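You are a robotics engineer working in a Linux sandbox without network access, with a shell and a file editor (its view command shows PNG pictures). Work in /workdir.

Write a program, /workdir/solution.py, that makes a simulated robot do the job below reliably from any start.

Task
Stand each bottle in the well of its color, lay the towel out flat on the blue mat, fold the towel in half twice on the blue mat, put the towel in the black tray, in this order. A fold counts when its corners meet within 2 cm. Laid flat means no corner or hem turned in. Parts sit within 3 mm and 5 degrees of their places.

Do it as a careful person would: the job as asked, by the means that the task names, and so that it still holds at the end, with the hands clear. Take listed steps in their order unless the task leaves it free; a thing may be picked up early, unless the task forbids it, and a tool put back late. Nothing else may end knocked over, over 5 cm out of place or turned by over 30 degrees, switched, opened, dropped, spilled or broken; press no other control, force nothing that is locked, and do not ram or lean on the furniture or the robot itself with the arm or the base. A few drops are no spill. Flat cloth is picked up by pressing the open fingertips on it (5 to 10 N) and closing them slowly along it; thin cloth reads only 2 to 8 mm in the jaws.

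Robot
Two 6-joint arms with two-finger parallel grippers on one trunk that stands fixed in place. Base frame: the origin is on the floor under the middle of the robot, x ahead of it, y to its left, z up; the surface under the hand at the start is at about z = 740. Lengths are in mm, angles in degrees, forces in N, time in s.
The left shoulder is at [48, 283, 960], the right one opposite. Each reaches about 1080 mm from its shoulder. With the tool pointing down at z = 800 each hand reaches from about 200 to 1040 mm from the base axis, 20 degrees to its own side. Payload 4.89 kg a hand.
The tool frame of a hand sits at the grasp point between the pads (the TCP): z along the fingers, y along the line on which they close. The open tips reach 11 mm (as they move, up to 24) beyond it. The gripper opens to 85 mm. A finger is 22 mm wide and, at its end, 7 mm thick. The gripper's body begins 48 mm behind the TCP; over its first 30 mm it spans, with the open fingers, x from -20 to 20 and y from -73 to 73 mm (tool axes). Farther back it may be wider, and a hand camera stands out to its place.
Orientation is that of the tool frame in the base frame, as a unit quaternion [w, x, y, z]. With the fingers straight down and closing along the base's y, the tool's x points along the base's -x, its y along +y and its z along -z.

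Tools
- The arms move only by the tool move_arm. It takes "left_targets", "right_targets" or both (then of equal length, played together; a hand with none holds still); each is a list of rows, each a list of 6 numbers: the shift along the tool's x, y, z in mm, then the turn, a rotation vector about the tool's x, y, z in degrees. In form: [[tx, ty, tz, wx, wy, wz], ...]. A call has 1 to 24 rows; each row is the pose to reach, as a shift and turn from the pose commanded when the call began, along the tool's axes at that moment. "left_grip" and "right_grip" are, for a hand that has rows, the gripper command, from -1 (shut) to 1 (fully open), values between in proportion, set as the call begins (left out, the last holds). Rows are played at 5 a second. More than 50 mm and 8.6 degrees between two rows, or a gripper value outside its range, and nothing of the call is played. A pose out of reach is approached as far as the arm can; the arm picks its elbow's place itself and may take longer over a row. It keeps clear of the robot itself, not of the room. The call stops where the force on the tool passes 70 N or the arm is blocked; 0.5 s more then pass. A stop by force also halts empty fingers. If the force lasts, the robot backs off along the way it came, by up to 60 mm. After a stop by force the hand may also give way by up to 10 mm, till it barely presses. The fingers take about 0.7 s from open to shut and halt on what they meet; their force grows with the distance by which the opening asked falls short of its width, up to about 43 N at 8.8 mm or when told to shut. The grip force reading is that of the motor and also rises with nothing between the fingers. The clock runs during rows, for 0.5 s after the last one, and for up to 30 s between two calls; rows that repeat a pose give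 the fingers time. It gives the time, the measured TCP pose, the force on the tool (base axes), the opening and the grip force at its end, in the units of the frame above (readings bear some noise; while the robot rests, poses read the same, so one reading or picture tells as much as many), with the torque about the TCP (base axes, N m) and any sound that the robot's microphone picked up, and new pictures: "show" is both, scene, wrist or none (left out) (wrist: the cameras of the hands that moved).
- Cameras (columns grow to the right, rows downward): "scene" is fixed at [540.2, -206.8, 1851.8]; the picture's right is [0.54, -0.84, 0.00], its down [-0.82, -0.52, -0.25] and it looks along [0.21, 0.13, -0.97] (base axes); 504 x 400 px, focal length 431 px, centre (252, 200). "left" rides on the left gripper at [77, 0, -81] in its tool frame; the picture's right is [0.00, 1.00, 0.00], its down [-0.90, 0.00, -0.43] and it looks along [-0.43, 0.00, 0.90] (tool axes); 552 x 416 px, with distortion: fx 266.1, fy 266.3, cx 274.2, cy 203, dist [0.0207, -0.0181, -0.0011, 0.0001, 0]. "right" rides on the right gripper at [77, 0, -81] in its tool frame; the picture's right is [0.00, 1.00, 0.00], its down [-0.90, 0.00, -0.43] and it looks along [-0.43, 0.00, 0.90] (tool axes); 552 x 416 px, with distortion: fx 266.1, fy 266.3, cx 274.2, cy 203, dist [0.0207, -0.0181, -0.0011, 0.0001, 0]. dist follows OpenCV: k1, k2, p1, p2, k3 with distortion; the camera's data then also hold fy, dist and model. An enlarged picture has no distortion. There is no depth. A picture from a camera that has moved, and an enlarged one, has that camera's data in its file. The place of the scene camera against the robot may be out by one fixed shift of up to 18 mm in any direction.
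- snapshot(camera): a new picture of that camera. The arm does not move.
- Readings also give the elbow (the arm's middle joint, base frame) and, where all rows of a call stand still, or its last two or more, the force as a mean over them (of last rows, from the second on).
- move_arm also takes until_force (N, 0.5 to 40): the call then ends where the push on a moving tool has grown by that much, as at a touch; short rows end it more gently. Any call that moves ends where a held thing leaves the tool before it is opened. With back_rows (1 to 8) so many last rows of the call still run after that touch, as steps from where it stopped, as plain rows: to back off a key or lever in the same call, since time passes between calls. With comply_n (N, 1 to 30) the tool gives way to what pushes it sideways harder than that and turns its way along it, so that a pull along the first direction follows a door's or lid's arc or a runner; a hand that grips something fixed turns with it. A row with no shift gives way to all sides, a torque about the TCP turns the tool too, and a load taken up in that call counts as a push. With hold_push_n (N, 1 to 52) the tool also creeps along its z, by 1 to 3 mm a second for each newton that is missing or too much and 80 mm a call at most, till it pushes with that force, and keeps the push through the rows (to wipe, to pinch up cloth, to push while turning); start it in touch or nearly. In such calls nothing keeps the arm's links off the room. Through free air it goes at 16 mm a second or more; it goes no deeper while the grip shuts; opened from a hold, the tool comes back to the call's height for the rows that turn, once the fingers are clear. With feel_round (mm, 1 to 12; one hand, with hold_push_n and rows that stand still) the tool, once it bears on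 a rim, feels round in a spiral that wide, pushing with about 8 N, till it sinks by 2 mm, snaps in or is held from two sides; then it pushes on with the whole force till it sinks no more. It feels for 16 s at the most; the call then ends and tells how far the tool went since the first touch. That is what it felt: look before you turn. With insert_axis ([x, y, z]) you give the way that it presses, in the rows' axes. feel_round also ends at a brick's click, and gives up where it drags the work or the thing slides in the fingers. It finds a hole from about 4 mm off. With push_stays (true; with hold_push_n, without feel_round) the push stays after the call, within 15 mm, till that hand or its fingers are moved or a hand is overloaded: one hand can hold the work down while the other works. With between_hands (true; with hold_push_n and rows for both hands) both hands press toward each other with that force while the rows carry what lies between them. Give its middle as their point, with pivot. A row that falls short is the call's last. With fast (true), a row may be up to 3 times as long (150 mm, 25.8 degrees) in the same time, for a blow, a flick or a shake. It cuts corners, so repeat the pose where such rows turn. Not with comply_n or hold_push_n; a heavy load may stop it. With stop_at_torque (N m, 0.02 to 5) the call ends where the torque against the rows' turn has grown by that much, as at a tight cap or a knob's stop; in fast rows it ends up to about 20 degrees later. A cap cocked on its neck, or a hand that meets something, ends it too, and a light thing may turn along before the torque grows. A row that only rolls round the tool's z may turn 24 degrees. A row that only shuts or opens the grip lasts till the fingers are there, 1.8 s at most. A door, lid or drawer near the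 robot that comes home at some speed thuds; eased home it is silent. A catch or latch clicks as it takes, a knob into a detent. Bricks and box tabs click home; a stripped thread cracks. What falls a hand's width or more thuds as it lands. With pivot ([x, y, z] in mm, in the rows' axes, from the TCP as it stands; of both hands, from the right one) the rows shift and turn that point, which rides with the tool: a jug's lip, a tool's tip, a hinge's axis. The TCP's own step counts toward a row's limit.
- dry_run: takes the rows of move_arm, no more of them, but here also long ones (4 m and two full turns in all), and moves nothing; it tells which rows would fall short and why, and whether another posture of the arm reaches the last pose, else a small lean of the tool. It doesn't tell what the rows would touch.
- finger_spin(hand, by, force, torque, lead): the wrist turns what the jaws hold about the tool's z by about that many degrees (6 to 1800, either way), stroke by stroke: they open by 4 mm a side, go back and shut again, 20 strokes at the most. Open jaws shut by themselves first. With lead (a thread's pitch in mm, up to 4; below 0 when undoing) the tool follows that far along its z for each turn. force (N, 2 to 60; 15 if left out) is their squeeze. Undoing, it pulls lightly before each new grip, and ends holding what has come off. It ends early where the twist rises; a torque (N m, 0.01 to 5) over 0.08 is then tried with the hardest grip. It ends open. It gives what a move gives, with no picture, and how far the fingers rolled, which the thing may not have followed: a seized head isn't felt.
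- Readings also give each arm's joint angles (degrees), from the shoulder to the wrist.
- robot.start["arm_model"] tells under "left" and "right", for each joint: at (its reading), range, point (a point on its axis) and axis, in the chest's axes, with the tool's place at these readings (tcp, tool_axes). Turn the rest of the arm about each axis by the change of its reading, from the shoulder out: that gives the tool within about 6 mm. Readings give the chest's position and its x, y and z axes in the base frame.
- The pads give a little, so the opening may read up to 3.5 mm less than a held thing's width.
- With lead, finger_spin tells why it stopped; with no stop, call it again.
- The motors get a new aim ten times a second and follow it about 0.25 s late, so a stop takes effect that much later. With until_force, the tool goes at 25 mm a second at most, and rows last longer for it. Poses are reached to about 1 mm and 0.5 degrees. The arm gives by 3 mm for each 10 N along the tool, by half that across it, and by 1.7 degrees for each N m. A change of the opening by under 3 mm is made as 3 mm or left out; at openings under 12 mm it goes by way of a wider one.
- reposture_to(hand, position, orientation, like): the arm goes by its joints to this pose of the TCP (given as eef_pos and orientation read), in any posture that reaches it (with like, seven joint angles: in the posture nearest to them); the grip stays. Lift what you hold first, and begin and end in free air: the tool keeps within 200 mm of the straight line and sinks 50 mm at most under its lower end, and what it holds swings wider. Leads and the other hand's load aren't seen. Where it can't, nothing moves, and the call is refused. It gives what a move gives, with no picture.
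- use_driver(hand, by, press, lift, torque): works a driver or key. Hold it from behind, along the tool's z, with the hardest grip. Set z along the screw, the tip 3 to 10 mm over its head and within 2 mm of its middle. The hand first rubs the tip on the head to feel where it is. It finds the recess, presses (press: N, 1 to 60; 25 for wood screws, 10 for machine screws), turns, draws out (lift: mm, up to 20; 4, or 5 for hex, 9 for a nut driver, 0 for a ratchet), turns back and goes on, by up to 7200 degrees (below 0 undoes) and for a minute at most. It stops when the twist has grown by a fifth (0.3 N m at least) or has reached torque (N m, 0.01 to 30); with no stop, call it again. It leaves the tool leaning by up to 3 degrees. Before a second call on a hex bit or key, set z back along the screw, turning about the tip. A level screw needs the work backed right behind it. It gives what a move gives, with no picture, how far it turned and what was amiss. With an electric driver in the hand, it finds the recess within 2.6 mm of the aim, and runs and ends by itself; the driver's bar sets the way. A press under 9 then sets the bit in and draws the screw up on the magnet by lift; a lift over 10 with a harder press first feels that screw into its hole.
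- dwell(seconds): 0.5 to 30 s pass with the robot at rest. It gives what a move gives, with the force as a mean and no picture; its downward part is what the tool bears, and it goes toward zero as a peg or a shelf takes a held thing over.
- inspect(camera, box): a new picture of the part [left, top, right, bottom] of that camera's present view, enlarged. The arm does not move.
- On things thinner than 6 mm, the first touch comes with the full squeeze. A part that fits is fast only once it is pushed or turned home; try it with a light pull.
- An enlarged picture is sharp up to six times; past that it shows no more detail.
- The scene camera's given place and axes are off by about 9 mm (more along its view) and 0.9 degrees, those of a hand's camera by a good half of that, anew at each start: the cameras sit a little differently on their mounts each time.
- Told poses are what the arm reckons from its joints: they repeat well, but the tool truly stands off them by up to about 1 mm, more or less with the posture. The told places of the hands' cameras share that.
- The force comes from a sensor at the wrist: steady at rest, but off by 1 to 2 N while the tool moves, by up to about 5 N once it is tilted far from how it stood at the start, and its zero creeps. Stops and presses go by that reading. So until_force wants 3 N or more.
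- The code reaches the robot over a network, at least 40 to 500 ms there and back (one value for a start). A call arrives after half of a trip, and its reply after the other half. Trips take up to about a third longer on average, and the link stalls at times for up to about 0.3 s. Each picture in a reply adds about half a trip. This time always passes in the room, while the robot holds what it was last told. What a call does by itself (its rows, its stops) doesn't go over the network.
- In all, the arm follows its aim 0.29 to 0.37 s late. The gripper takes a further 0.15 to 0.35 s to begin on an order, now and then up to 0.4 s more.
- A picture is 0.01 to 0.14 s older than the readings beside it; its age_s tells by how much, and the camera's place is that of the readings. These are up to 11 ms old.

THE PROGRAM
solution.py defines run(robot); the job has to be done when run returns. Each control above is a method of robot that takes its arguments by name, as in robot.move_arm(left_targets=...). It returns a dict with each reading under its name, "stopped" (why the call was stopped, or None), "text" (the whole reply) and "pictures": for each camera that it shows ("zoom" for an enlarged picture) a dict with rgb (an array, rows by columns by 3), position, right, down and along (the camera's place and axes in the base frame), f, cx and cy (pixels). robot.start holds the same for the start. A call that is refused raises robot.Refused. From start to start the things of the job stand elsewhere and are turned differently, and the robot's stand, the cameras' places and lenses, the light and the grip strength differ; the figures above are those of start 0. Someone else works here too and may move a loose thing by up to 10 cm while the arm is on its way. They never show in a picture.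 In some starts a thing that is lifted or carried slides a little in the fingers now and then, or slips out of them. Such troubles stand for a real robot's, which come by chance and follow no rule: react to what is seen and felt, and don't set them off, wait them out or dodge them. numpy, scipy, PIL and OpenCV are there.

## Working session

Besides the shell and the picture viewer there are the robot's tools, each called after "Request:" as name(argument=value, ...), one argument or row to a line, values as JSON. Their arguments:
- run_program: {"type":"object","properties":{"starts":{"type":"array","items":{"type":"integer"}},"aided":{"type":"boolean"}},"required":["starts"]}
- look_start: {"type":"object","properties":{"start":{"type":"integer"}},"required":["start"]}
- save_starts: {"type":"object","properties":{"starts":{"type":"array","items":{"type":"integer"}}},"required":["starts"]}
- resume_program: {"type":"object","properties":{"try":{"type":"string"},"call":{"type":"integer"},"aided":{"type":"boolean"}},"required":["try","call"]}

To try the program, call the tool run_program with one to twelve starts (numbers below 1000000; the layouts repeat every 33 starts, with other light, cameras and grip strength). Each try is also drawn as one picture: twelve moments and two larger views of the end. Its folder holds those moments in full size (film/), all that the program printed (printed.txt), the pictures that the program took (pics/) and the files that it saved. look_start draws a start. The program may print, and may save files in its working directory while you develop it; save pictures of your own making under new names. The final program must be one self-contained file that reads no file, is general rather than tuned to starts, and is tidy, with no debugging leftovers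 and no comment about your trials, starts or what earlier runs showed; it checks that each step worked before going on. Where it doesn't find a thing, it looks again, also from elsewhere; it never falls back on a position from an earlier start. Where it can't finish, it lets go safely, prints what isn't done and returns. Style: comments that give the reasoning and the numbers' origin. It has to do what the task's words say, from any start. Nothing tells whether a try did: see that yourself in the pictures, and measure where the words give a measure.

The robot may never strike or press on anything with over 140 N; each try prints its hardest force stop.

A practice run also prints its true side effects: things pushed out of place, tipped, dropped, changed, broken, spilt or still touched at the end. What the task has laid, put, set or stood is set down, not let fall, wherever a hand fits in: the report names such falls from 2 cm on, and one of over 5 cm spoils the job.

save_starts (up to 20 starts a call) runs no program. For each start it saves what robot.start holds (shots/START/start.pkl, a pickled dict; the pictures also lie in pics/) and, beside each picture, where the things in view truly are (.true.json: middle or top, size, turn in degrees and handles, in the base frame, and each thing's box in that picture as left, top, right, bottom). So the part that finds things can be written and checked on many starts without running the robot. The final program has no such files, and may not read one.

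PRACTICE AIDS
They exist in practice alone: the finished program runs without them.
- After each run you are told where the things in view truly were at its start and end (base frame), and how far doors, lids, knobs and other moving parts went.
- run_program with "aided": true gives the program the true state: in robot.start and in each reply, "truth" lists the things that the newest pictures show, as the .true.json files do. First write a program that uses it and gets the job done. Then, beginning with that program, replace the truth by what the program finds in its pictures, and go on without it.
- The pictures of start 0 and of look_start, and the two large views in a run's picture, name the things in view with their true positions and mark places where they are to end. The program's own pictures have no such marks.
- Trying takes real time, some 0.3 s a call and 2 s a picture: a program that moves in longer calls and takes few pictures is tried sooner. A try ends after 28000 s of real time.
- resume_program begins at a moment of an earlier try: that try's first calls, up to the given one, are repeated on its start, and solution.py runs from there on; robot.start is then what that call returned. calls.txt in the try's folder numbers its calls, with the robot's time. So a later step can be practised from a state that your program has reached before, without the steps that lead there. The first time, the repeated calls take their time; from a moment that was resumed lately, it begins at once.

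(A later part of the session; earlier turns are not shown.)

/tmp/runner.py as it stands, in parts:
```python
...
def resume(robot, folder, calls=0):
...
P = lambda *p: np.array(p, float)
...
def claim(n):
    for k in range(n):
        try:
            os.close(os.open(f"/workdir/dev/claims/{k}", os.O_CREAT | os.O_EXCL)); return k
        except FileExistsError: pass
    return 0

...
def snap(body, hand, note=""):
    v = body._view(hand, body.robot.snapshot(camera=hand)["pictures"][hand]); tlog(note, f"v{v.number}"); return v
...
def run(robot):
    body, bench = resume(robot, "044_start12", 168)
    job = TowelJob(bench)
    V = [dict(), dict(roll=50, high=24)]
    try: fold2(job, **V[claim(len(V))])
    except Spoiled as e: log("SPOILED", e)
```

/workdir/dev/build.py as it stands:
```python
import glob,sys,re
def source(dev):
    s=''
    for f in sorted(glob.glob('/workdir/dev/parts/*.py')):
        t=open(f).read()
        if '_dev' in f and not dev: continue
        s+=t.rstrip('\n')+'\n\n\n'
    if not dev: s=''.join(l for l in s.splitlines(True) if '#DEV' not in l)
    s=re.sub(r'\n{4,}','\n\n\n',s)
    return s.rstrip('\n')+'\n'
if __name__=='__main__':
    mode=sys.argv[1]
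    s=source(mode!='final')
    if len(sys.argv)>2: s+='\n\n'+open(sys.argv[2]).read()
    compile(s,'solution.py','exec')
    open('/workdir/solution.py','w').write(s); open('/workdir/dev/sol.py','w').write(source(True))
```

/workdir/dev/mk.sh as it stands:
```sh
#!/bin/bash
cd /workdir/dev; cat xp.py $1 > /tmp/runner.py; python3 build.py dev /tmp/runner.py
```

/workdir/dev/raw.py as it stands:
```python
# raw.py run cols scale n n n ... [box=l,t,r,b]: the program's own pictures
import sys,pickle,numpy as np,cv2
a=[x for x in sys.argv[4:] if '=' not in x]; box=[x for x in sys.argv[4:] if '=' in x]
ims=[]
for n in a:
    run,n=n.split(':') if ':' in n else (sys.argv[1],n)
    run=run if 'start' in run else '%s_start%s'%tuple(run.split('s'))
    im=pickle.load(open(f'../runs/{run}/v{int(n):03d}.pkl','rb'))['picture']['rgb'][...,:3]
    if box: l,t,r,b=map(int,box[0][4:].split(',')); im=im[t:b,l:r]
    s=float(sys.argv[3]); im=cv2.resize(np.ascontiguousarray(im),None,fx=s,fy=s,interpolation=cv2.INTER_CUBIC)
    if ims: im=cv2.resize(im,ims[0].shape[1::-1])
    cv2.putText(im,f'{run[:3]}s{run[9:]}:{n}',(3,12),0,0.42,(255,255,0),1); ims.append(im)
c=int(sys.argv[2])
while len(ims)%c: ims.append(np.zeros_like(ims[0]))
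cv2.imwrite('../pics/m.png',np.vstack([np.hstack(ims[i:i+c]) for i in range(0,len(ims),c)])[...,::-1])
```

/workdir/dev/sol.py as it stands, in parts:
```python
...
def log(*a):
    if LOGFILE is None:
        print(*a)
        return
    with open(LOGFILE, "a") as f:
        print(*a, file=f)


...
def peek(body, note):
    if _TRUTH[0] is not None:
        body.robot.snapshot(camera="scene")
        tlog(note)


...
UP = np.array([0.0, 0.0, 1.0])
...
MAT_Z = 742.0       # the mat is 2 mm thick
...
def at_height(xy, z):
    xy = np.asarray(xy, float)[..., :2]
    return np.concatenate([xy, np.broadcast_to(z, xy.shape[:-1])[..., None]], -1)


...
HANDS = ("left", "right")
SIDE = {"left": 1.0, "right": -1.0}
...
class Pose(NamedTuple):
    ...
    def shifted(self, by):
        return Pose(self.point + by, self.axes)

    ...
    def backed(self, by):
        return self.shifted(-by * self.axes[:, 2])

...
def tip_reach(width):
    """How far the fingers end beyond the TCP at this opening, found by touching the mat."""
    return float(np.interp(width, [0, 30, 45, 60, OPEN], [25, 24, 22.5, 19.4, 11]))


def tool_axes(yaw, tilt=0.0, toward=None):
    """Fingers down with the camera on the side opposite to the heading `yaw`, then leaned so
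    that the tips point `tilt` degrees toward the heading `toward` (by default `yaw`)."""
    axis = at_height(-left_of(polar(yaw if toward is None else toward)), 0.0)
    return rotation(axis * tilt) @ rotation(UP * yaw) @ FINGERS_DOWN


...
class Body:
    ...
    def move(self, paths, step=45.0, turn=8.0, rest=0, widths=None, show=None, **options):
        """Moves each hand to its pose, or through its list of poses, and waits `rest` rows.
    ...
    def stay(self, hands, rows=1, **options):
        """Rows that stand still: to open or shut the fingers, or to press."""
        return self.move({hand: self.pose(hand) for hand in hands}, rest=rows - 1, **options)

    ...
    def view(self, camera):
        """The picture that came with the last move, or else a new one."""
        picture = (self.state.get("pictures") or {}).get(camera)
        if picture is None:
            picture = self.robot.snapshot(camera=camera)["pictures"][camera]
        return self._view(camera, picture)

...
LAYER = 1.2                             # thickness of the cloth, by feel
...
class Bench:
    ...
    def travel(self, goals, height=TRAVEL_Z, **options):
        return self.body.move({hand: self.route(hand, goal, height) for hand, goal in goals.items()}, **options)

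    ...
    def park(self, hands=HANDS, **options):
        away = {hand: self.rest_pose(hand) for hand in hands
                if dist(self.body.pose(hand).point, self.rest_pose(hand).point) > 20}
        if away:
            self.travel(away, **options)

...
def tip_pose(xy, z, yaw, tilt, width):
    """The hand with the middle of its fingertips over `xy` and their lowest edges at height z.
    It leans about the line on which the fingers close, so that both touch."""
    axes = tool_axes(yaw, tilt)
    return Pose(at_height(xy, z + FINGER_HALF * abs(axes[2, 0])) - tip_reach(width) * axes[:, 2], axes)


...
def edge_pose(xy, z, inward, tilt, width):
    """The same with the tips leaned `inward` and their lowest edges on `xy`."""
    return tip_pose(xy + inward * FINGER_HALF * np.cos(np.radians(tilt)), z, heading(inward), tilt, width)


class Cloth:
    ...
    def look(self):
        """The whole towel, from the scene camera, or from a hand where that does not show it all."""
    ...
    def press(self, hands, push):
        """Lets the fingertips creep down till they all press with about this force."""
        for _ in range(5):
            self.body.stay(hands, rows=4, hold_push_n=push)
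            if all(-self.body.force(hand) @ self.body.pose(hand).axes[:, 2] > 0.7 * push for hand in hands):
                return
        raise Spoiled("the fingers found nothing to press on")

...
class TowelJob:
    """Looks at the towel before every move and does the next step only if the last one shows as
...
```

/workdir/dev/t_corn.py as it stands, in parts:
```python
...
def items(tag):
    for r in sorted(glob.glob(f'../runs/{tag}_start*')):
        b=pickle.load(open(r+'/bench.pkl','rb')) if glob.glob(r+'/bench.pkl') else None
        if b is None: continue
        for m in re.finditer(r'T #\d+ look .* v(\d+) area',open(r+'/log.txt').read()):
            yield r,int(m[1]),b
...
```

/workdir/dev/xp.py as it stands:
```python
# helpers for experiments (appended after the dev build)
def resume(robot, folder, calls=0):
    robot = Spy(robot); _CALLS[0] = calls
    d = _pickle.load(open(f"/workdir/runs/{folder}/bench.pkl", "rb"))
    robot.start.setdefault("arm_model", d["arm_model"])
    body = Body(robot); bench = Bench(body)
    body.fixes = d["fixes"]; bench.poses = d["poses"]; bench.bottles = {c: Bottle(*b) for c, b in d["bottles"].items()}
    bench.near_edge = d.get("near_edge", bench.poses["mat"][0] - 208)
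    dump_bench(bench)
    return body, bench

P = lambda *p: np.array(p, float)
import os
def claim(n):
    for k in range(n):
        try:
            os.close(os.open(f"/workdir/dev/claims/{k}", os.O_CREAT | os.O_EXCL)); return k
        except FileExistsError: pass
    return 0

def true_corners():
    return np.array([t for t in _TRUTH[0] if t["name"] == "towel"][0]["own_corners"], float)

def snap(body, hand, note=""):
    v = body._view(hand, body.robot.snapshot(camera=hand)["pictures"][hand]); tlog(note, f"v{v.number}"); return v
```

```bash
cd /workdir/runs; for d in $(ls -d 0[2-5]*); do if [ -f $d/log.txt ]; then v=$(grep -m2 -i "variant" $d/log.txt | cut -c1-150 | tr '\n' ' '); p=$(grep -o "hold_push_n': [0-9.]*" $d/log.txt | sort -u | awk '{print $2}' | tr '\n' ' '); [ -n "$v" ] && echo "$d [$p] $v"; fi; done | tail -70; ls ../dev/old; cat ../dev/r_fold2.py | head -70
```

```text
022_start0 [8.0 ] variant 0 1798153357.2160678 
023_start0 [8.0 ] variant 1 1798153626.3221865 
024_start0 [5.0 8.0 ] variant 0 
025_start0 [5.0 8.0 ] variant 0 
026_start0 [5.0 8.0 ] variant 0 
027_start0 [5.0 8.0 ] variant 1 
028_start0 [5.0 8.0 ] variant 2 
029_start0 [5.0 8.0 ] variant 0 
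030_start0 [5.0 8.0 ] variant 1 
031_start0 [5.0 8.0 ] variant 2 
032_start0 [5.0 8.0 ] variant 0 
033_start0 [5.0 8.0 ] variant 1 
034_start0 [5.0 ] variant 0 
035_start0 [5.0 ] variant 1 
036_start0 [6.0 ] variant 0 
041_start12 [5.0 8.0 ] VARIANT -25 8 True VARIANT -35 0 False 
042_start12 [4.0 5.0 8.0 ] VARIANT 1 -25 8 True VARIANT 2 -25 8 True 
043_start0 [5.0 8.0 ] VARIANT 10 -1 VARIANT 11 -1 
043_start1 [5.0 8.0 ] VARIANT 0 -1 VARIANT 1 1 
043_start10 [5.0 8.0 ] VARIANT 6 -1 VARIANT 7 -1 
043_start11 [5.0 8.0 ] VARIANT 3 -1 VARIANT 4 1 
043_start12 [5.0 8.0 ] VARIANT 5 -1 VARIANT 6 -1 
043_start13 [5.0 8.0 ] VARIANT 2 -1 VARIANT 3 1 
043_start2 [10.0 5.0 8.0 ] VARIANT 11 -1 VARIANT 0 -1 
043_start3 [5.0 8.0 ] VARIANT 4 -1 VARIANT 5 -1 
043_start4 [5.0 8.0 ] VARIANT 8 -1 VARIANT 9 -1 
043_start5 [5.0 8.0 ] VARIANT 7 -1 VARIANT 8 -1 
043_start6 [5.0 8.0 ] VARIANT 1 -1 VARIANT 2 1 
043_start9 [5.0 8.0 ] VARIANT 9 -1 VARIANT 10 1 
047_start12 [5.0 8.0 ] variant {'W': 45.0, 'tilt': 32.0, 'want': 6.0, 'roll': 0.0, 'high': 14.0, 'aim': 1.0, 'push': 5.0, 'WL': 45.0} 
048_start12 [5.0 8.0 ] variant {'W': 45.0, 'tilt': 32.0, 'want': 6.0, 'roll': 50, 'high': 24, 'aim': 1.0, 'push': 5.0, 'WL': 45.0} 
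049_start12 [8.0 ] variant {'W': 45.0, 'tilt': 32.0, 'steps': ((15, 3), (30, 3), (45, 3), (60, 3), (60, 30)), 'WL': 45.0} 
050_start12 [8.0 ] variant {'W': 45.0, 'tilt': 32.0, 'steps': ((0, 25), (20, 25), (40, 25), (60, 25), (60, 50)), 'WL': 45.0} 
051_start12 [8.0 ] variant {'W': 45.0, 'tilt': 32.0, 'WL': 45.0, 'up': 8.0, 'roll': 0, 'high': 14} 
052_start12 [8.0 ] variant {'W': 45.0, 'tilt': 32.0, 'WL': 45.0, 'up': 8.0, 'roll': 50, 'high': 24} 
00_head.py
05_dev.py
10_vision.py
20_motion.py
30_bottle_vision.py
35_cloth_vision.py
40_bench.py
50_bottles.py
60_cloth.py
70_spread.py
80_fold.py
90_run.py
parts039
parts044
def run(robot):
    body, bench = resume(robot, 0)
    k = claim(4); log("variant", k)
    tilt, aim, want, W = [(32, 1.0, 9.0, 60.0), (32, 1.0, 9.0, 60.0)][k]
    c, mid = scene(body, "begin")
    hem = c[:, :2].mean(0); Y = P(0, 1); X = P(1, 0)
    crease = hem + Y * 198
    bench.travel({"right": edge_pose(hem, Y, tilt, W, MAT_Z + 25), "left": edge_pose(crease, -Y, 25, W, MAT_Z + 30)}, height=830.0, widths=dict.fromkeys(HANDS, W), rest=2, show="wrist")
    o = hem_offset(body.view("left"), crease, Y, 20, z=MAT_Z + 4); log("crease", o); crease = crease + Y * o
    for _ in range(4):
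        vr = body.view("right")
        o = hem_offset(vr, hem, -Y, 35); log("hem", o); hem = hem - Y * o
        s = [ledge(vr, hem + X * d, -Y, 7) for d in (-W / 2, W / 2)]; log("strip", s)
        if min(s) > want - 1.5: break
        p = edge_pose(hem + Y * (max(s) + 5), Y, tilt, W, MAT_Z + 2.4)
        body.move({"right": p.shifted(-p.axes[:, 2] * 2)}, step=15)
        press(body, ["right"], 5.0)
        body.move({"right": body.pose("right").shifted(at_height(Y * (want - min(s) + 3), 0.0))}, step=3, rest=2, hold_push_n=5.0)
        body.move({"right": [body.pose("right").shifted(UP * 12), edge_pose(hem, Y, tilt, W, MAT_Z + 25)]}, step=15, rest=2, show="wrist")
    scene(body, "slid")
    down = {"right": edge_pose(hem + Y * aim, Y, tilt, W, MAT_Z + 0.6), "left": edge_pose(crease - Y * 7, -Y, 25, W, MAT_Z + 1.2)}
    body.move({h: p.shifted(-p.axes[:, 2] * 2) for h, p in down.items()}, step=10, rest=1)
    press(body, HANDS, 8.0, show="wrist")
    for h in HANDS: body.view(h); log(h, body.pose(h).point - down[h].point)
    for w in np.linspace(W, 0, 6)[1:]:
        body.stay(HANDS, rows=1, hold_push_n=8.0, widths=dict.fromkeys(HANDS, w), show="wrist" if w == 0 else None)
    scene(body, "pinched")
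    p = {h: body.pose(h) for h in HANDS}
    body.move({h: p[h].shifted(UP * 165) for h in HANDS}, step=20, rest=2)
    scene(body, "lifted", (620, 1000, -150, 200))
    body.move({h: [p[h].shifted(P(-150, 0, 165))] for h in HANDS}, step=25, rest=3)
    if k == 0:
        body.move({h: [p[h].shifted(P(-150, 0, 135)), p[h].shifted(P(-70, 0, 70)), p[h].shifted(P(10, 0, 15)), p[h].shifted(P(70, 0, 6))] for h in HANDS}, step=15, rest=1)
    else:
        body.move({h: [hinged(p[h], P(-150, 0, 135), 15, 180), hinged(p[h], P(-70, 0, 70), 30, 180), hinged(p[h], P(10, 0, 20), 40, 180), hinged(p[h], P(70, 0, 12), 40, 180)] for h in HANDS}, step=15, rest=1)
    scene(body, "down")
    body.stay(HANDS, rows=2, widths=dict.fromkeys(HANDS, 25))
    body.move({h: [body.pose(h).shifted(-body.pose(h).axes[:, 2] * 40), body.pose(h).shifted(-body.pose(h).axes[:, 2] * 100)] for h in HANDS}, step=20)
    bench.park(["left"])
    bench.look_from({"right": (770, 40, 900, 0)})
    scene(body, "released")
```

```bash
cd /workdir/dev; ls ../runs/051_start12; cat ../runs/051_start12/log.txt | cut -c1-260; python3 raw.py 051s12 2 1.2 2 3 4 052s12:4
```

```text
bench.pkl
calls.txt
film
film.png
log.txt
pics
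printed.txt
solution.py
v001.pkl
v002.pkl
v003.pkl
v004.pkl
v005.pkl
variant {'W': 45.0, 'tilt': 32.0, 'WL': 45.0, 'up': 8.0, 'roll': 0, 'high': 14}
  view 1 scene
  view 2 scene
T #170 look [[649, -198, 747], [652, -201, 743], [651, 194, 743], [646, 193, 744]] 0.51 755.0 d01 6 d23 5 d03 391 d12 395 max 395 v2 area 0.503 open 1.00 [718.5  -2.2   0.3] [158.2 397.9] [147. 394.] [152. 397.] [(799, -199, 0.0), (797, 197, 0.0), (646, 193, 1
  [#171 432.5s/7] R[599.4  -2.8 828. ] e[-0.4 -0.   1.7] F[ 0.1 -1.2  1.1] w44.9 L[778.2  -2.  835.3] e[-1.3  0.  -1.6] F[-0.4  0.9  0.5] w44.9 {'right_grip': 0.06, 'left_grip': 0.06} 
  [#172 434.5s/11] L[779.6  -1.6 769. ] e[0.1 0.4 0.1] F[-0.2  0.8  0.4] w44.9  
  [#173 436.0s/17] L[779.5  -1.9 765.2] e[-0.1 -0.3 -3.8] F[-2.6  1.8  9.1] w45.5 T[18.9 10.2 -0.9] lev0.23 {'hold_push_n': 8.0} 
  [#174 437.6s/24] L[780.5  -1.8 767.2] e[1.  0.1 2. ] F[-1.1  0.7  8.3] w32.0 T[ 5.  7. -1.] lev0.00 {'hold_push_n': 8.0, 'left_grip': -0.21} 
  [#175 438.9s/28] L[780.4  -1.8 767.8] e[-0.1  0.   0.6] F[ 0.9 -0.2  8.5] w22.8 T[13.   2.1 -2. ] lev-0.00 {'hold_push_n': 8.0, 'left_grip': -0.47} 
  [#176 440.5s/33] L[780.9  -1.4 768.1] e[0.5 0.4 0.3] F[0.1 2.2 9.1] w11.3 T[11.   1.1 -2. ] lev0.34 {'hold_push_n': 8.0, 'left_grip': -0.74} 
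  [#177 442.6s/39] L[780.9  -1.9 768. ] e[ 0.  -0.5 -0.1] F[0.1 0.1 9.2] w7.1 T[ 5.  0. -4.] lev0.23 {'hold_push_n': 8.0, 'left_grip': -1.0} 
  [#178 444.7s/51] L[779.6  -1.5 771.8] e[-1.3  0.4 -4.2] F[0.8 0.  1.4] w2.1 R[636.9  -2.1 796.7] e[-0.   0.5 -0.2] F[ 0.1 -1.2  0.4] w44.9  
  view 3 right
T #178 left pinched [[660, -192, 747], [659, -200, 743], [658, 192, 743], [656, 182, 745]] 0.48 764.0 d01 9 d23 10 d03 374 d12 392 max 392 -4.5
  [#179 446.8s/58] R[642.2  -3.  769.2] e[ 0.4 -0.4 -0. ] F[ 0.4 -1.4  1. ] w44.9  
  [#180 448.4s/64] R[644.6  -2.7 767.4] e[ 2.4  0.3 -1.8] F[-2.4 -1.9  5.3] w45.3 T[-16.8   5.   -6. ] lev0.35 {'hold_push_n': 8.0} 
  view 4 right
T #181 touch [[660, -192, 747], [659, -200, 743], [658, 192, 743], [656, 182, 745]] 0.48 765.0 d01 9 d23 10 d03 374 d12 392 max 392 v4
  [#182 450.3s/73] R[645.7  -2.8 768.6] e[ 1.1 -0.1  1.2] F[-1.5 -3.5  8.9] w34.0 T[-12.    8.   -7.8] lev0.05 {'hold_push_n': 8.0, 'right_grip': -0.21} 
  [#183 451.8s/80] R[645.8  -3.1 769.2] e[ 0.1 -0.3  0.6] F[ 0.8 -4.2 10.5] w22.1 T[ -2.6   3.  -11.4] lev0.22 {'hold_push_n': 8.0, 'right_grip': -0.47} 
  [#184 453.4s/88] R[645.8  -2.9 769.5] e[0.  0.2 0.3] F[ 1.  -3.7 10.8] w11.5 T[-8.2  1.  -5.4] lev0.38 {'hold_push_n': 8.0, 'right_grip': -0.74} 
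  [#185 459.2s/111] R[645.8  -2.9 769.5] e[0. 0. 0.] F[ 1.1 -1.2  9.8] w3.7 T[-12.7  -3.   -1.4] lev0.19 {'hold_push_n': 8.0, 'right_grip': -1.0} 
  view 5 right
T #186 pinched [[644, -171, 746], [650, -187, 743], [649, 181, 743], [639, 158, 745]] 0.46 763.0 d01 17 d23 25 d03 329 d12 368 max 368 v5
widths 2.1 3.7 span 120.37018939357273
  [#187 462.6s/130] L[786.7 -96.1 961.7] e[ -2.5  23.7 -20.3] F[-0.1  1.1 -0.1] w2.1 R[ 654.8 -106.3  959.6] e[ -0.8  14.3 -18.5] F[ 0.1 -0.6  0.1] w3.7  
SPOILED out of reach
```

View /workdir/pics/m.png

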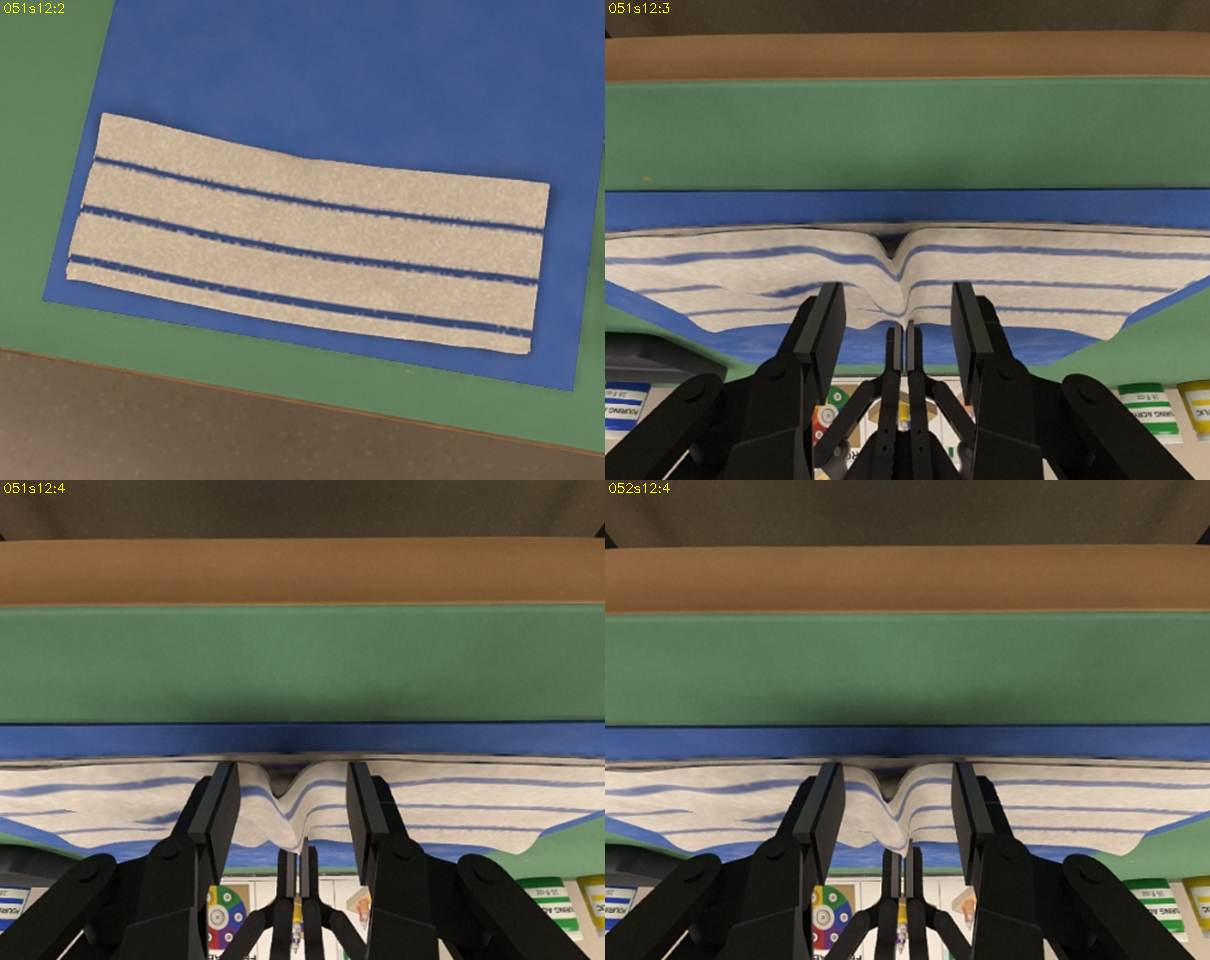

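```bash
cd /workdir/dev; cat > r3.py <<'EOF'
def run(robot):
    body, bench = resume(robot, "044_start12", 168)
    job = TowelJob(bench); cloth = job.cloth
    V = [[(22, 45, 0, 12), (22, 75, 0, 12), (8, 75, 0, 12)], [(40, 45, 0, 12), (40, 75, 0, 12), (22, 60, 32, 1)]]
    X = P(1, 0)
    for (push, W, tilt, inset), y in zip(V[claim(len(V))], (0, -120, 120)):
        log("variant", push, W, tilt, inset)
        hem = P(649, y)
        pose = edge_pose(hem + (inset - (11 if tilt == 0 else 0)) * X, MAT_Z + 2 * LAYER, X, tilt, W)
        bench.travel({"right": pose.backed(20)}, height=830.0, widths={"right": W})
        body.move({"right": pose.backed(2)}, step=10)
        cloth.press(["right"], push); peek(body, "touch")
        for k in np.linspace(1, 0, int(np.ceil(W / 14)) + 1)[1:]:
            body.stay(["right"], hold_push_n=push, widths={"right": W * k})
        body.move({"right": body.pose("right").shifted(25 * UP)}, step=10, rest=1)
        snap(body, "right", "pinched")
        body.stay(["right"], rows=2, widths={"right": 60})
        body.move({"right": body.pose("right").shifted(30 * UP)})
EOF
rm -f claims/*; ./mk.sh r3.py
```

```text
(no output)
```

Request:
resume_program(
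  try="044_start12",
  call=168,
  aided=true,
)

```text
start 12: the program ran to its end; ended at 494 s after 40 calls; force stops 0; side effects: none; picture: runs/053_start12/film.png
truly, at the start (base frame, mm): color wheel caddy middle [693.0, -364.0, 758.0], turned 13.0 degrees; white squeeze bottle middle [786.0, 2.0, 798.0], turned 166.0 degrees; red squeeze bottle middle [925.0, 39.0, 798.0], turned 22.0 degrees; orange squeeze bottle middle [830.0, -162.0, 798.0], turned 179.0 degrees; yellow squeeze bottle middle [913.0, -148.0, 798.0], turned 59.0 degrees; green squeeze bottle middle [679.0, 35.0, 798.0], turned 78.0 degrees; blue squeeze bottle middle [773.0, -81.0, 798.0], turned 124.0 degrees; purple squeeze bottle middle [910.0, -52.0, 798.0], turned -178.0 degrees; towel middle [826.0, 359.0, 760.0], its own corners [[809.0, 337.0, 753.0], [912.0, 256.0, 758.0], [873.0, 362.0, 758.0], [728.0, 466.0, 741.0]], 27% lying open; blue mat top [815.0, -15.0, 742.0], turned -90.0 degrees; linen tray top [925.0, -398.0, 744.0], turned -96.0 degrees; black tray middle [925.0, -398.0, 752.0], turned -96.0 degrees
truly, at the end (base frame, mm): color wheel caddy middle [693.0, -364.0, 758.0], turned 13.0 degrees; white squeeze bottle middle [693.0, -365.0, 804.0], turned 166.0 degrees; red squeeze bottle middle [709.0, -312.0, 804.0], turned 92.0 degrees; orange squeeze bottle middle [747.0, -351.0, 804.0], turned -161.0 degrees; yellow squeeze bottle middle [731.0, -405.0, 804.0], turned 59.0 degrees; green squeeze bottle middle [678.0, -416.0, 804.0], turned 62.0 degrees; blue squeeze bottle middle [640.0, -377.0, 804.0], turned 134.0 degrees; purple squeeze bottle middle [656.0, -324.0, 804.0], turned 147.0 degrees; towel middle [702.0, 2.0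, 747.0], its own corners [[604.0, -129.0, 741.0], [652.0, -201.0, 743.0], [651.0, 194.0, 743.0], [628.0, 137.0, 743.0]], 51% lying open; blue mat top [815.0, -15.0, 742.0], turned -90.0 degrees; linen tray top [925.0, -398.0, 744.0], turned -96.0 degrees
```

Request:
resume_program(
  try="044_start12",
  call=168,
  aided=true,
)

```text
start 12: the program ran to its end; ended at 492 s after 39 calls; force stops 0; side effects: none; picture: runs/054_start12/film.png
truly, at the start (base frame, mm): color wheel caddy middle [693.0, -364.0, 758.0], turned 13.0 degrees; white squeeze bottle middle [786.0, 2.0, 798.0], turned 166.0 degrees; red squeeze bottle middle [925.0, 39.0, 798.0], turned 22.0 degrees; orange squeeze bottle middle [830.0, -162.0, 798.0], turned 179.0 degrees; yellow squeeze bottle middle [913.0, -148.0, 798.0], turned 59.0 degrees; green squeeze bottle middle [679.0, 35.0, 798.0], turned 78.0 degrees; blue squeeze bottle middle [773.0, -81.0, 798.0], turned 124.0 degrees; purple squeeze bottle middle [910.0, -52.0, 798.0], turned -178.0 degrees; towel middle [826.0, 359.0, 760.0], its own corners [[809.0, 337.0, 753.0], [912.0, 256.0, 758.0], [873.0, 362.0, 758.0], [728.0, 466.0, 741.0]], 27% lying open; blue mat top [815.0, -15.0, 742.0], turned -90.0 degrees; linen tray top [925.0, -398.0, 744.0], turned -96.0 degrees; black tray middle [925.0, -398.0, 752.0], turned -96.0 degrees
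truly, at the end (base frame, mm): color wheel caddy middle [693.0, -364.0, 758.0], turned 13.0 degrees; white squeeze bottle middle [693.0, -365.0, 804.0], turned 166.0 degrees; red squeeze bottle middle [709.0, -312.0, 804.0], turned 92.0 degrees; orange squeeze bottle middle [747.0, -351.0, 804.0], turned -161.0 degrees; yellow squeeze bottle middle [731.0, -405.0, 804.0], turned 59.0 degrees; green squeeze bottle middle [678.0, -416.0, 804.0], turned 62.0 degrees; blue squeeze bottle middle [640.0, -377.0, 804.0], turned 134.0 degrees; purple squeeze bottle middle [656.0, -324.0, 804.0], turned 147.0 degrees; towel middle [710.0, 0.0, 746.0], its own corners [[615.0, -138.0, 743.0], [652.0, -201.0, 743.0], [648.0, 187.0, 743.0], [639.0, 148.0, 743.0]], 49% lying open; blue mat top [815.0, -15.0, 742.0], turned -90.0 degrees; linen tray top [925.0, -398.0, 744.0], turned -96.0 degrees
```

```bash
cd /workdir/dev; for r in 053 054; do grep -E "^(T|variant|SPO)|w[0-9]\.[0-9]  " ../runs/${r}_start12/log.txt | cut -c1-200; done
```

```text
variant 22 45 0 12
T #172 touch [[649, -198, 747], [652, -201, 743], [651, 194, 743], [646, 192, 744]] 0.51 756.0 d01 6 d23 5 d03 390 d12 395 max 395
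  [#177 446.2s/64] R[661.5  -0.3 781.3] e[ -2.4  -0.1 -11.9] F[ 0.1 -0.2 -0.3] w2.8  
T #178 pinched [[626, -175, 746], [651, -201, 743], [651, 194, 743], [630, 172, 743]] 0.5 772.0 d01 36 d23 30 d03 347 d12 395 max 395 v1
variant 22 75 0 12
T #184 touch [[626, -173, 749], [651, -201, 743], [651, 194, 743], [630, 172, 743]] 0.51 767.0 d01 38 d23 30 d03 345 d12 395 max 395
  [#191 469.3s/151] R[ 661.1 -119.4  782.6] e[ -2.3  -3.  -10.7] F[ 0.3 -0.1 -0.7] w2.3  
T #192 pinched [[625, -144, 758], [652, -201, 743], [651, 194, 743], [630, 173, 743]] 0.48 788.0 d01 65 d23 30 d03 317 d12 395 max 395 v2
variant 8 75 0 12
T #198 touch [[621, -133, 743], [652, -201, 743], [651, 194, 743], [631, 173, 750]] 0.49 774.0 d01 75 d23 30 d03 306 d12 395 max 395
  [#205 491.2s/218] R[661.1 120.  791.6] e[-2.3  1.2 -4.9] F[-0.2 -0.6 -0.4] w2.3  
T #206 pinched [[604, -129, 741], [652, -201, 743], [651, 194, 743], [630, 136, 743]] 0.5 788.0 d01 87 d23 62 d03 266 d12 395 max 395 v3
variant 40 45 0 12
T #172 touch [[649, -198, 747], [652, -201, 743], [651, 194, 743], [646, 192, 744]] 0.51 756.0 d01 6 d23 5 d03 390 d12 395 max 395
  [#177 447.6s/63] R[661.4  -0.2 772.7] e[ -3.1  -0.6 -20.8] F[ 0.5  0.  -0.2] w2.3  
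T #178 pinched [[626, -175, 746], [651, -201, 743], [651, 194, 743], [632, 171, 743]] 0.5 764.0 d01 36 d23 30 d03 346 d12 395 max 395 v1
variant 40 75 0 12
T #184 touch [[627, -173, 749], [651, -201, 743], [651, 194, 743], [632, 172, 743]] 0.5 762.0 d01 37 d23 29 d03 345 d12 395 max 395
T #192 pinched [[620, -134, 743], [652, -201, 743], [651, 194, 743], [632, 172, 743]] 0.49 775.0 d01 74 d23 29 d03 306 d12 395 max 395 v2
variant 22 60 32 1
T #198 touch [[621, -134, 743], [652, -201, 743], [651, 194, 743], [635, 173, 745]] 0.49 774.0 d01 74 d23 26 d03 307 d12 395 max 395
  [#204 489.4s/231] R[655.5 119.5 780.8] e[ -0.9   0.  -14. ] F[ 0.3 -1.6 -0.1] w2.3  
T #205 pinched [[615, -138, 743], [652, -201, 743], [648, 186, 743], [642, 149, 747]] 0.49 773.0 d01 73 d23 38 d03 288 d12 387 max 387 v3
```

```bash
cd /workdir/dev; sed -n 1,239p parts/40_bench.py
```

```text
# ---------------------------------------------------------------- the work place

class GiveUp(Exception):
    """A step cannot be finished; the text says why."""


class Bench:
    """Where the mat, the caddy, the tray and the bottles are, and moves that keep clear of them."""

    TRAVEL_Z = 970.0    # a carried bottle then passes 38 mm over the tips of the others

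    def __init__(self, body):
        self.body = body
        self.poses = {}
        self.bottles = {}
        self.near_edge = None

    # ---- getting about

    def route(self, hand, goal, height):
        """Up to `height`, across, and down to the goal."""
        arm, here = self.body.arms[hand], self.body.pose(hand)
        return [arm.nearest(here.raised_to(max(here.point[2], height))) if here.point[2] < height - 1 else here,
                arm.nearest(goal.raised_to(height)) if goal.point[2] < height - 1 else goal, goal]

    def travel(self, goals, height=TRAVEL_Z, **options):
        return self.body.move({hand: self.route(hand, goal, height) for hand, goal in goals.items()}, **options)

    @staticmethod
    def rest_pose(hand):
        """Beside the trunk, where the arm hides nothing of the table from the scene camera."""
        return Pose(np.array([470.0, 520.0 * SIDE[hand], 1000.0]), tool_axes(0))

    def park(self, hands=HANDS, **options):
        away = {hand: self.rest_pose(hand) for hand in hands
                if dist(self.body.pose(hand).point, self.rest_pose(hand).point) > 20}
        if away:
            self.travel(away, **options)

    def look_from(self, spots, **options):
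        """Pictures from the hands' cameras, the fingers pointing down at (x, y, z, yaw)."""
        goals = {hand: self.body.arms[hand].nearest(Pose(np.array(spot[:3], float), tool_axes(spot[3])))
                 for hand, spot in spots.items()}
        self.travel(goals, height=900.0, rest=2, show="wrist", widths=dict.fromkeys(spots, OPEN), **options)
        return {hand: self.body.view(hand) for hand in spots}

    def inside(self, name, size, points, margin=0.0):
        return (np.abs(local(points, self.poses[name])) < np.array(size) / 2 + margin).all(-1)

    def surface_z(self, points):
        """Height of what a thing would lie on."""
        z = np.where(self.inside("mat", MAT_SIZE, points), MAT_Z, TABLE_Z)
        return np.where(self.inside("tray", TRAY_SIZE, points), TRAY_FLOOR_Z, z)

    def clearance(self, points, skip=None):
        """Least distance of the points from the bottles (but one), the caddy and the far side,
        where the instruction card leans back from about 30 mm behind the mat."""
        gaps = [bottle.distance(points).min() for color, bottle in self.bottles.items() if color != skip]
        beyond = np.c_[np.abs(local(points, self.poses["caddy"])) - CADDY_SIZE / 2, points[:, 2] - CADDY_Z]
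        gaps.append(beyond.max(1).min())
        far = self.poses["mat"][0] + MAT_SIZE[0] / 2 + 30
        gaps.append((far + 0.25 * (points[:, 2] - TABLE_Z) - points[:, 0]).min())
        return min(gaps)

    # ---- the mat, the caddy and the tray

    def search(self, name, view, reach=None):
        """Finds a flat thing in a view, anywhere or near its last place: pose, score and sighting."""
        pattern = PATTERNS[name]
        step, turn = {"mat": (15, 6), "tray": (15, 10), "caddy": (12, 20)}[name]
        if reach is None:
            centres = grid(np.arange(600, 1040, step), np.arange(-750, 750, step))
            turns = np.arange(-90, pattern.period - 90, turn)
        else:
            centres = self.poses[name][:2] + grid(*[around(reach, step / 2)] * 2)
            turns = self.poses[name][2] + around(reach / 4, turn / 2) * (name != "mat")
        pose, score = pattern.search(view, centres, np.unique(turns))
        pose, sighting = pattern.measure(view, pose)
        return pose, score, sighting

    def find(self, name):
        """Looks for a flat thing with the scene camera and then from the hands, till it is found."""
        for hand, y in ((None, 0), ("right", -380), ("right", -80), ("left", 250), (None, 0)):
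            if hand is None:
                self.park(rest=2, show="scene")
                view = self.body.view("scene")
            else:
                self.park([other for other in HANDS if other != hand])
                view = self.look_from({hand: (780, y, 1080, 0)})[hand]
            pose, score, sighting = self.search(name, view)
            log("find", name, pose, score)  #DEV
            if score > 0.55:
                self.poses[name] = pose
                return view, name, sighting
        raise GiveUp(f"the {name} was not found")

    def survey(self):
        """Finds everything, and measures how the cameras sit: the wells leave a bottle about
        1 mm of play, while the cameras' given places are some 5 mm off. Seen from several
        sides and heights, the caddy and the mat only stay put with the right correction."""
        sightings = [self.find("mat"), self.find("caddy")]
        tray_view = self.find("tray")[0]
        (mat_x, mat_y, _), (caddy_x, caddy_y, _) = self.poses["mat"], self.poses["caddy"]
        overhead = []
        for left, right in (((1080, 0), (1020, 0)), ((1000, -80), (910, -80)),
                            ((930, 10), (910, 0)), ((1000, 90), (910, 80))):
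            views = self.look_from({"left": (mat_x - 60, max(mat_y + 110, caddy_y + 400), *left),
                                    "right": (caddy_x, caddy_y, *right)})
            overhead += views.values()
            for hand, name in (("left", "mat"), ("right", "caddy"), ("right", "mat")):
                _, score, sighting = self.search(name, views[hand], reach=45)
                if score > 0.35 and len(sighting[0]) > 25:
                    sightings.append((views[hand], name, sighting))
        self.calibrate(sightings)
        for view in overhead + [tray_view]:
            view.set_fix(self.body.fixes[view.camera])
        self.poses["tray"] = self.search("tray", tray_view, reach=60)[0]
        self.find_near_edge(sightings[0][0])
        self.find_bottles(COLOR_NAMES, overhead)

    def find_near_edge(self, view):
        """The x at which the table ends toward the robot; the mat's edge if that does not show."""
        mat_x, mat_y, _ = self.poses["mat"]
        xs = mat_x - MAT_SIZE[0] / 2 - np.arange(0, 150, 2.0)
        points = at_height(grid(xs, mat_y + around(400, 20)), TABLE_Z)
        share = (view.label_at(points) == TABLE).reshape(len(xs), -1).mean(1)
        self.near_edge = xs[share >= 0.7 * share.max()].min()
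        log("near edge", self.near_edge - mat_x)  #DEV

    def calibrate(self, sightings):
        """Fits the cameras' fixes. A sighting that fits badly (of a thing that was moved in
        between, say) is left out and the fit repeated."""
        poses = {name: self.poses[name] for name in ("mat", "caddy")}
        while True:
            fixes, found, misfits = fit_cameras(sightings, poses)
            log("calibrate", fixes, found, np.array(misfits) * 10)  #DEV
            if max(misfits) < 1.0 or len(sightings) <= 6:
                break
            sightings.pop(int(np.argmax(misfits)))
        self.body.fixes = fixes
        self.poses.update(found)

    def check_caddy(self, view):
        """Measures the caddy anew in a near view. False if it does not show there."""
        pattern = PATTERNS["caddy"]
        pose, sighting = pattern.measure(view, self.poses["caddy"])
        if pattern.scores(view, pose[None])[0] < 0.4:
            pose, score, sighting = self.search("caddy", view, reach=120)
            if score < 0.4:
                return False
        log("caddy", pose, len(sighting[0]), pattern.scores(view, pose[None])[0], truth(self.body, "caddy"))  #DEV
        if len(sighting[0]) >= 40:
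            self.move_caddy(pose)
        return True

    def move_caddy(self, pose):
        """Notes the caddy's new place; the bottles that stand in it go along."""
        for color, bottle in self.bottles.items():
            if self.in_well(bottle):
                self.bottles[color] = bottle._replace(foot=at_height(placed(WELLS[color], pose), bottle.foot[2]))
        self.poses["caddy"] = pose

    def check_tray(self, view):
        """Measures the tray anew in a near view, if it shows there."""
        pose, score, sighting = self.search("tray", view, reach=120)
        log("tray", self.poses["tray"], pose, score, len(sighting[0]), truth(self.body, "tray"))  #DEV
        if score > 0.6 and len(sighting[0]) > 40:
            self.poses["tray"] = pose

    def refind_caddy(self):
        old = self.poses["caddy"]
        self.find("caddy")
        new, self.poses["caddy"] = self.poses["caddy"], old
        self.move_caddy(new)

    # ---- the bottles

    def at_home(self, color):
        return Bottle(color, at_height(placed(WELLS[color], self.poses["caddy"]), WELL_FLOOR_Z), UP)

    def in_well(self, bottle):
        return bottle.upright and dist(bottle.foot, self.at_home(bottle.color).foot) < 6

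    def astray(self):
        return [color for color in COLOR_NAMES if color not in self.bottles or not self.in_well(self.bottles[color])]

    def check_wells(self):
        """Looks into the caddy from above and notes which bottles stand in their wells."""
        self.park(["left"])
        for again in (False, True):
            x, y, _ = self.poses["caddy"]
            view = self.look_from({"right": (x + 50, y, 1010, 0)})["right"]
            if self.check_caddy(view) or again:
                break
            self.refind_caddy()
        for color in COLOR_NAMES:
            if stands_there(view, self.at_home(color)):
                self.bottles[color] = self.at_home(color)
            elif color not in self.astray():
                del self.bottles[color]

    def free_places(self, centre=None, reach=130):
        """Points of the table's top, outside the caddy, where a bottle could be."""
        if centre is None:
            xy = grid(np.arange(560, self.poses["mat"][0] + 260, 5), np.arange(-780, 780, 5))
        else:
            xy = centre[:2] + grid(*[around(reach, 4)] * 2)
        xy = xy[~self.inside("caddy", CADDY_SIZE, xy, 8)]
        return at_height(xy, self.surface_z(xy))

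    def find_bottles(self, colors, views):
        """Finds bottles anywhere on the table. In one slanted view a standing bottle looks much
        like a lying one, so each candidate is judged by the three views that show it best."""
        places = self.free_places()
        for color in colors:
            found = [find_bottle(view, color, places, lying) for view in views for lying in (False, True)]
            best, best_score = None, 0.5
            for bottle, own_score in found:
                if own_score > 0.5:
                    scores = sorted(bottle_scores(view, color, bottle.foot[None], bottle.axis[None])[0] for view in views)
                    score = 0.9 * np.mean(scores[-3:]) + 0.1 * own_score
                    if score > best_score:
                        best, best_score = bottle, score
            log("bottle", COLOR_NAMES[color], best, best_score)  #DEV
            self.bottles.pop(color, None)
            if best is not None:
                self.bottles[color] = best

    def recount_bottles(self):
        """Looks over the whole table for the bottles that are not in their wells."""
        self.check_wells()
        mat_x, mat_y, _ = self.poses["mat"]
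        self.park(rest=2, show="scene")
        whole = self.body.view("scene")
        views = [self.body.close_up(whole, at_height(grid([560, 1080], [mat_y - 500, mat_y + 350]), TABLE_Z))]
        for shift in (0, 1):
            views += self.look_from({"left": (mat_x - 110 + 90 * shift, mat_y + 240 - 100 * shift, 1060, -30 * shift),
                                     "right": (mat_x - 20 - 90 * shift, mat_y - 200 - 100 * shift, 1060, 30 - 30 * shift)}).values()
        self.find_bottles(self.astray(), views)
```

```bash
cd /workdir/dev; cat > r3.py <<'EOF'
X, Y = P(1, 0), P(0, 1)
def push_test(job):
    cloth, body, bench = job.cloth, job.cloth.body, job.bench
    poses = {h: tip_pose(P(818, SIDE[h] * 105), MAT_Z, 90 if h == "left" else -90, 0, 0) for h in HANDS}
    poses = {h: tip_pose(P(818, SIDE[h] * 105), MAT_Z, 0, 0, 60) for h in HANDS}
    bench.travel({h: p.backed(40) for h, p in poses.items()}, height=900.0, widths=dict.fromkeys(HANDS, 60.0))
    body.move({h: p.backed(2) for h, p in poses.items()}, step=15)
    cloth.press(HANDS, 3.0); peek(body, "touch")
    for k in range(3):
        body.move({h: body.pose(h).shifted(P(-35, 0, 0)) for h in HANDS}, step=6, rest=1, hold_push_n=3.0); peek(body, "pushed")
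    body.move({h: body.pose(h).shifted(P(15, 0, 100)) for h in HANDS})
    bench.park(["left"])
    axes = tool_axes(0, 70)
    bench.travel({"right": Pose(P(470, 0, 790), axes)}, height=880.0, show="wrist", rest=1); body.view("right"); peek(body, "end")
    cloth.look()

def scoop_test(job, D, tilt, push=6.0):
    cloth, body, bench = job.cloth, job.cloth.body, job.bench
    W = D + 8
    axes = tool_axes(-90, tilt, 0); slope = abs(axes[2, 1])
    grip = Pose(at_height(P(646 + D - W / 2, -2), MAT_Z + (W / 2 + 7) * slope + 1) - tip_reach(W) * axes[:, 2], axes)
    bench.travel({"right": grip.backed(25)}, height=860.0, widths={"right": W})
    body.move({"right": grip.backed(2)}, step=12)
    cloth.press(["right"], push); snap(body, "right", "touch")
    start = body.pose("right"); n = int(np.ceil(W / 12))
    for opening in np.linspace(W, 0, n + 1)[1:]:
        body.move({"right": body.pose("right").shifted(P(W / n / 2, 0, 0))}, rest=1, widths={"right": opening}, hold_push_n=push)
        if opening < 0.6 * W: snap(body, "right", "closing")
    tip = body.pose("right").tip
    def at(p, t):
        a = tool_axes(-90, t, 0); return Pose(tip + p - 25 * a[:, 2], a)
    body.move({"right": [at(P(0, 0, 20), 30), at(P(-5, 0, 50), 65)]}, step=10, rest=1)
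    snap(body, "right", "pitched")

def run(robot):
    body, bench = resume(robot, "044_start12", 168)
    job = TowelJob(bench)
    k = claim(3)
    try:
        if k == 0: push_test(job)
        else: scoop_test(job, *[None, (24, 5), (40, 4)][k])
    except Spoiled as e: log("SPOILED", e)
EOF
rm -f claims/*; ./mk.sh r3.py
```

```text
(no output)
```

Request:
resume_program(
  try="044_start12",
  call=168,
  aided=true,
)

```text
start 12: the program ran to its end; ended at 456 s after 17 calls; force stops 0; side effects: none; picture: runs/055_start12/film.png
truly, at the start (base frame, mm): color wheel caddy middle [693.0, -364.0, 758.0], turned 13.0 degrees; white squeeze bottle middle [786.0, 2.0, 798.0], turned 166.0 degrees; red squeeze bottle middle [925.0, 39.0, 798.0], turned 22.0 degrees; orange squeeze bottle middle [830.0, -162.0, 798.0], turned 179.0 degrees; yellow squeeze bottle middle [913.0, -148.0, 798.0], turned 59.0 degrees; green squeeze bottle middle [679.0, 35.0, 798.0], turned 78.0 degrees; blue squeeze bottle middle [773.0, -81.0, 798.0], turned 124.0 degrees; purple squeeze bottle middle [910.0, -52.0, 798.0], turned -178.0 degrees; towel middle [826.0, 359.0, 760.0], its own corners [[809.0, 337.0, 753.0], [912.0, 256.0, 758.0], [873.0, 362.0, 758.0], [728.0, 466.0, 741.0]], 27% lying open; blue mat top [815.0, -15.0, 742.0], turned -90.0 degrees; linen tray top [925.0, -398.0, 744.0], turned -96.0 degrees; black tray middle [925.0, -398.0, 752.0], turned -96.0 degrees
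truly, at the end (base frame, mm): color wheel caddy middle [693.0, -364.0, 758.0], turned 13.0 degrees; white squeeze bottle middle [693.0, -365.0, 804.0], turned 166.0 degrees; red squeeze bottle middle [709.0, -312.0, 804.0], turned 92.0 degrees; orange squeeze bottle middle [747.0, -351.0, 804.0], turned -161.0 degrees; yellow squeeze bottle middle [731.0, -405.0, 804.0], turned 59.0 degrees; green squeeze bottle middle [678.0, -416.0, 804.0], turned 62.0 degrees; blue squeeze bottle middle [640.0, -377.0, 804.0], turned 134.0 degrees; purple squeeze bottle middle [656.0, -324.0, 804.0], turned 147.0 degrees; towel middle [683.0, -3.0, 750.0], its own corners [[643.0, -195.0, 745.0], [652.0, -201.0, 743.0], [618.0, 185.0, 742.0], [612.0, 181.0, 744.0]], 33% lying open; blue mat top [815.0, -15.0, 742.0], turned -90.0 degrees; linen tray top [925.0, -398.0, 744.0], turned -96.0 degrees
```

Request:
resume_program(
  try="044_start12",
  call=168,
  aided=true,
)

```text
start 12: the program ran to its end; ended at 444 s after 11 calls; force stops 0; side effects: drop towel is still touched; picture: runs/056_start12/film.png
truly, at the start (base frame, mm): color wheel caddy middle [693.0, -364.0, 758.0], turned 13.0 degrees; white squeeze bottle middle [786.0, 2.0, 798.0], turned 166.0 degrees; red squeeze bottle middle [925.0, 39.0, 798.0], turned 22.0 degrees; orange squeeze bottle middle [830.0, -162.0, 798.0], turned 179.0 degrees; yellow squeeze bottle middle [913.0, -148.0, 798.0], turned 59.0 degrees; green squeeze bottle middle [679.0, 35.0, 798.0], turned 78.0 degrees; blue squeeze bottle middle [773.0, -81.0, 798.0], turned 124.0 degrees; purple squeeze bottle middle [910.0, -52.0, 798.0], turned -178.0 degrees; towel middle [826.0, 359.0, 760.0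], its own corners [[809.0, 337.0, 753.0], [912.0, 256.0, 758.0], [873.0, 362.0, 758.0], [728.0, 466.0, 741.0]], 27% lying open; blue mat top [815.0, -15.0, 742.0], turned -90.0 degrees; linen tray top [925.0, -398.0, 744.0], turned -96.0 degrees; black tray middle [925.0, -398.0, 752.0], turned -96.0 degrees
truly, at the end (base frame, mm): color wheel caddy middle [693.0, -364.0, 758.0], turned 13.0 degrees; white squeeze bottle middle [693.0, -365.0, 804.0], turned 166.0 degrees; red squeeze bottle middle [709.0, -312.0, 804.0], turned 92.0 degrees; orange squeeze bottle middle [747.0, -351.0, 804.0], turned -161.0 degrees; yellow squeeze bottle middle [731.0, -405.0, 804.0], turned 59.0 degrees; green squeeze bottle middle [678.0, -416.0, 804.0], turned 62.0 degrees; blue squeeze bottle middle [640.0, -377.0, 804.0], turned 134.0 degrees; purple squeeze bottle middle [656.0, -324.0, 804.0], turned 147.0 degrees; towel middle [705.0, -1.0, 753.0], its own corners [[626.0, -174.0, 746.0], [652.0, -201.0, 743.0], [651.0, 194.0, 743.0], [621.0, 167.0, 743.0]], 48% lying open; blue mat top [815.0, -15.0, 742.0], turned -90.0 degrees; linen tray top [925.0, -398.0, 744.0], turned -96.0 degrees
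```

Request:
resume_program(
  try="044_start12",
  call=168,
  aided=true,
)

```text
start 12: the program ran to its end; ended at 446 s after 13 calls; force stops 0; side effects: drop towel is still touched; picture: runs/057_start12/film.png
truly, at the start (base frame, mm): color wheel caddy middle [693.0, -364.0, 758.0], turned 13.0 degrees; white squeeze bottle middle [786.0, 2.0, 798.0], turned 166.0 degrees; red squeeze bottle middle [925.0, 39.0, 798.0], turned 22.0 degrees; orange squeeze bottle middle [830.0, -162.0, 798.0], turned 179.0 degrees; yellow squeeze bottle middle [913.0, -148.0, 798.0], turned 59.0 degrees; green squeeze bottle middle [679.0, 35.0, 798.0], turned 78.0 degrees; blue squeeze bottle middle [773.0, -81.0, 798.0], turned 124.0 degrees; purple squeeze bottle middle [910.0, -52.0, 798.0], turned -178.0 degrees; towel middle [826.0, 359.0, 760.0], its own corners [[809.0, 337.0, 753.0], [912.0, 256.0, 758.0], [873.0, 362.0, 758.0], [728.0, 466.0, 741.0]], 27% lying open; blue mat top [815.0, -15.0, 742.0], turned -90.0 degrees; linen tray top [925.0, -398.0, 744.0], turned -96.0 degrees; black tray middle [925.0, -398.0, 752.0], turned -96.0 degrees
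truly, at the end (base frame, mm): color wheel caddy middle [693.0, -364.0, 758.0], turned 13.0 degrees; white squeeze bottle middle [693.0, -365.0, 804.0], turned 166.0 degrees; red squeeze bottle middle [709.0, -312.0, 804.0], turned 92.0 degrees; orange squeeze bottle middle [747.0, -351.0, 804.0], turned -161.0 degrees; yellow squeeze bottle middle [731.0, -405.0, 804.0], turned 59.0 degrees; green squeeze bottle middle [678.0, -416.0, 804.0], turned 62.0 degrees; blue squeeze bottle middle [640.0, -377.0, 804.0], turned 134.0 degrees; purple squeeze bottle middle [656.0, -324.0, 804.0], turned 147.0 degrees; towel middle [714.0, -2.0, 758.0], its own corners [[644.0, -183.0, 746.0], [647.0, -186.0, 743.0], [645.0, 181.0, 743.0], [641.0, 178.0, 744.0]], 45% lying open; blue mat top [815.0, -15.0, 742.0], turned -90.0 degrees; linen tray top [925.0, -398.0, 744.0], turned -96.0 degrees
```

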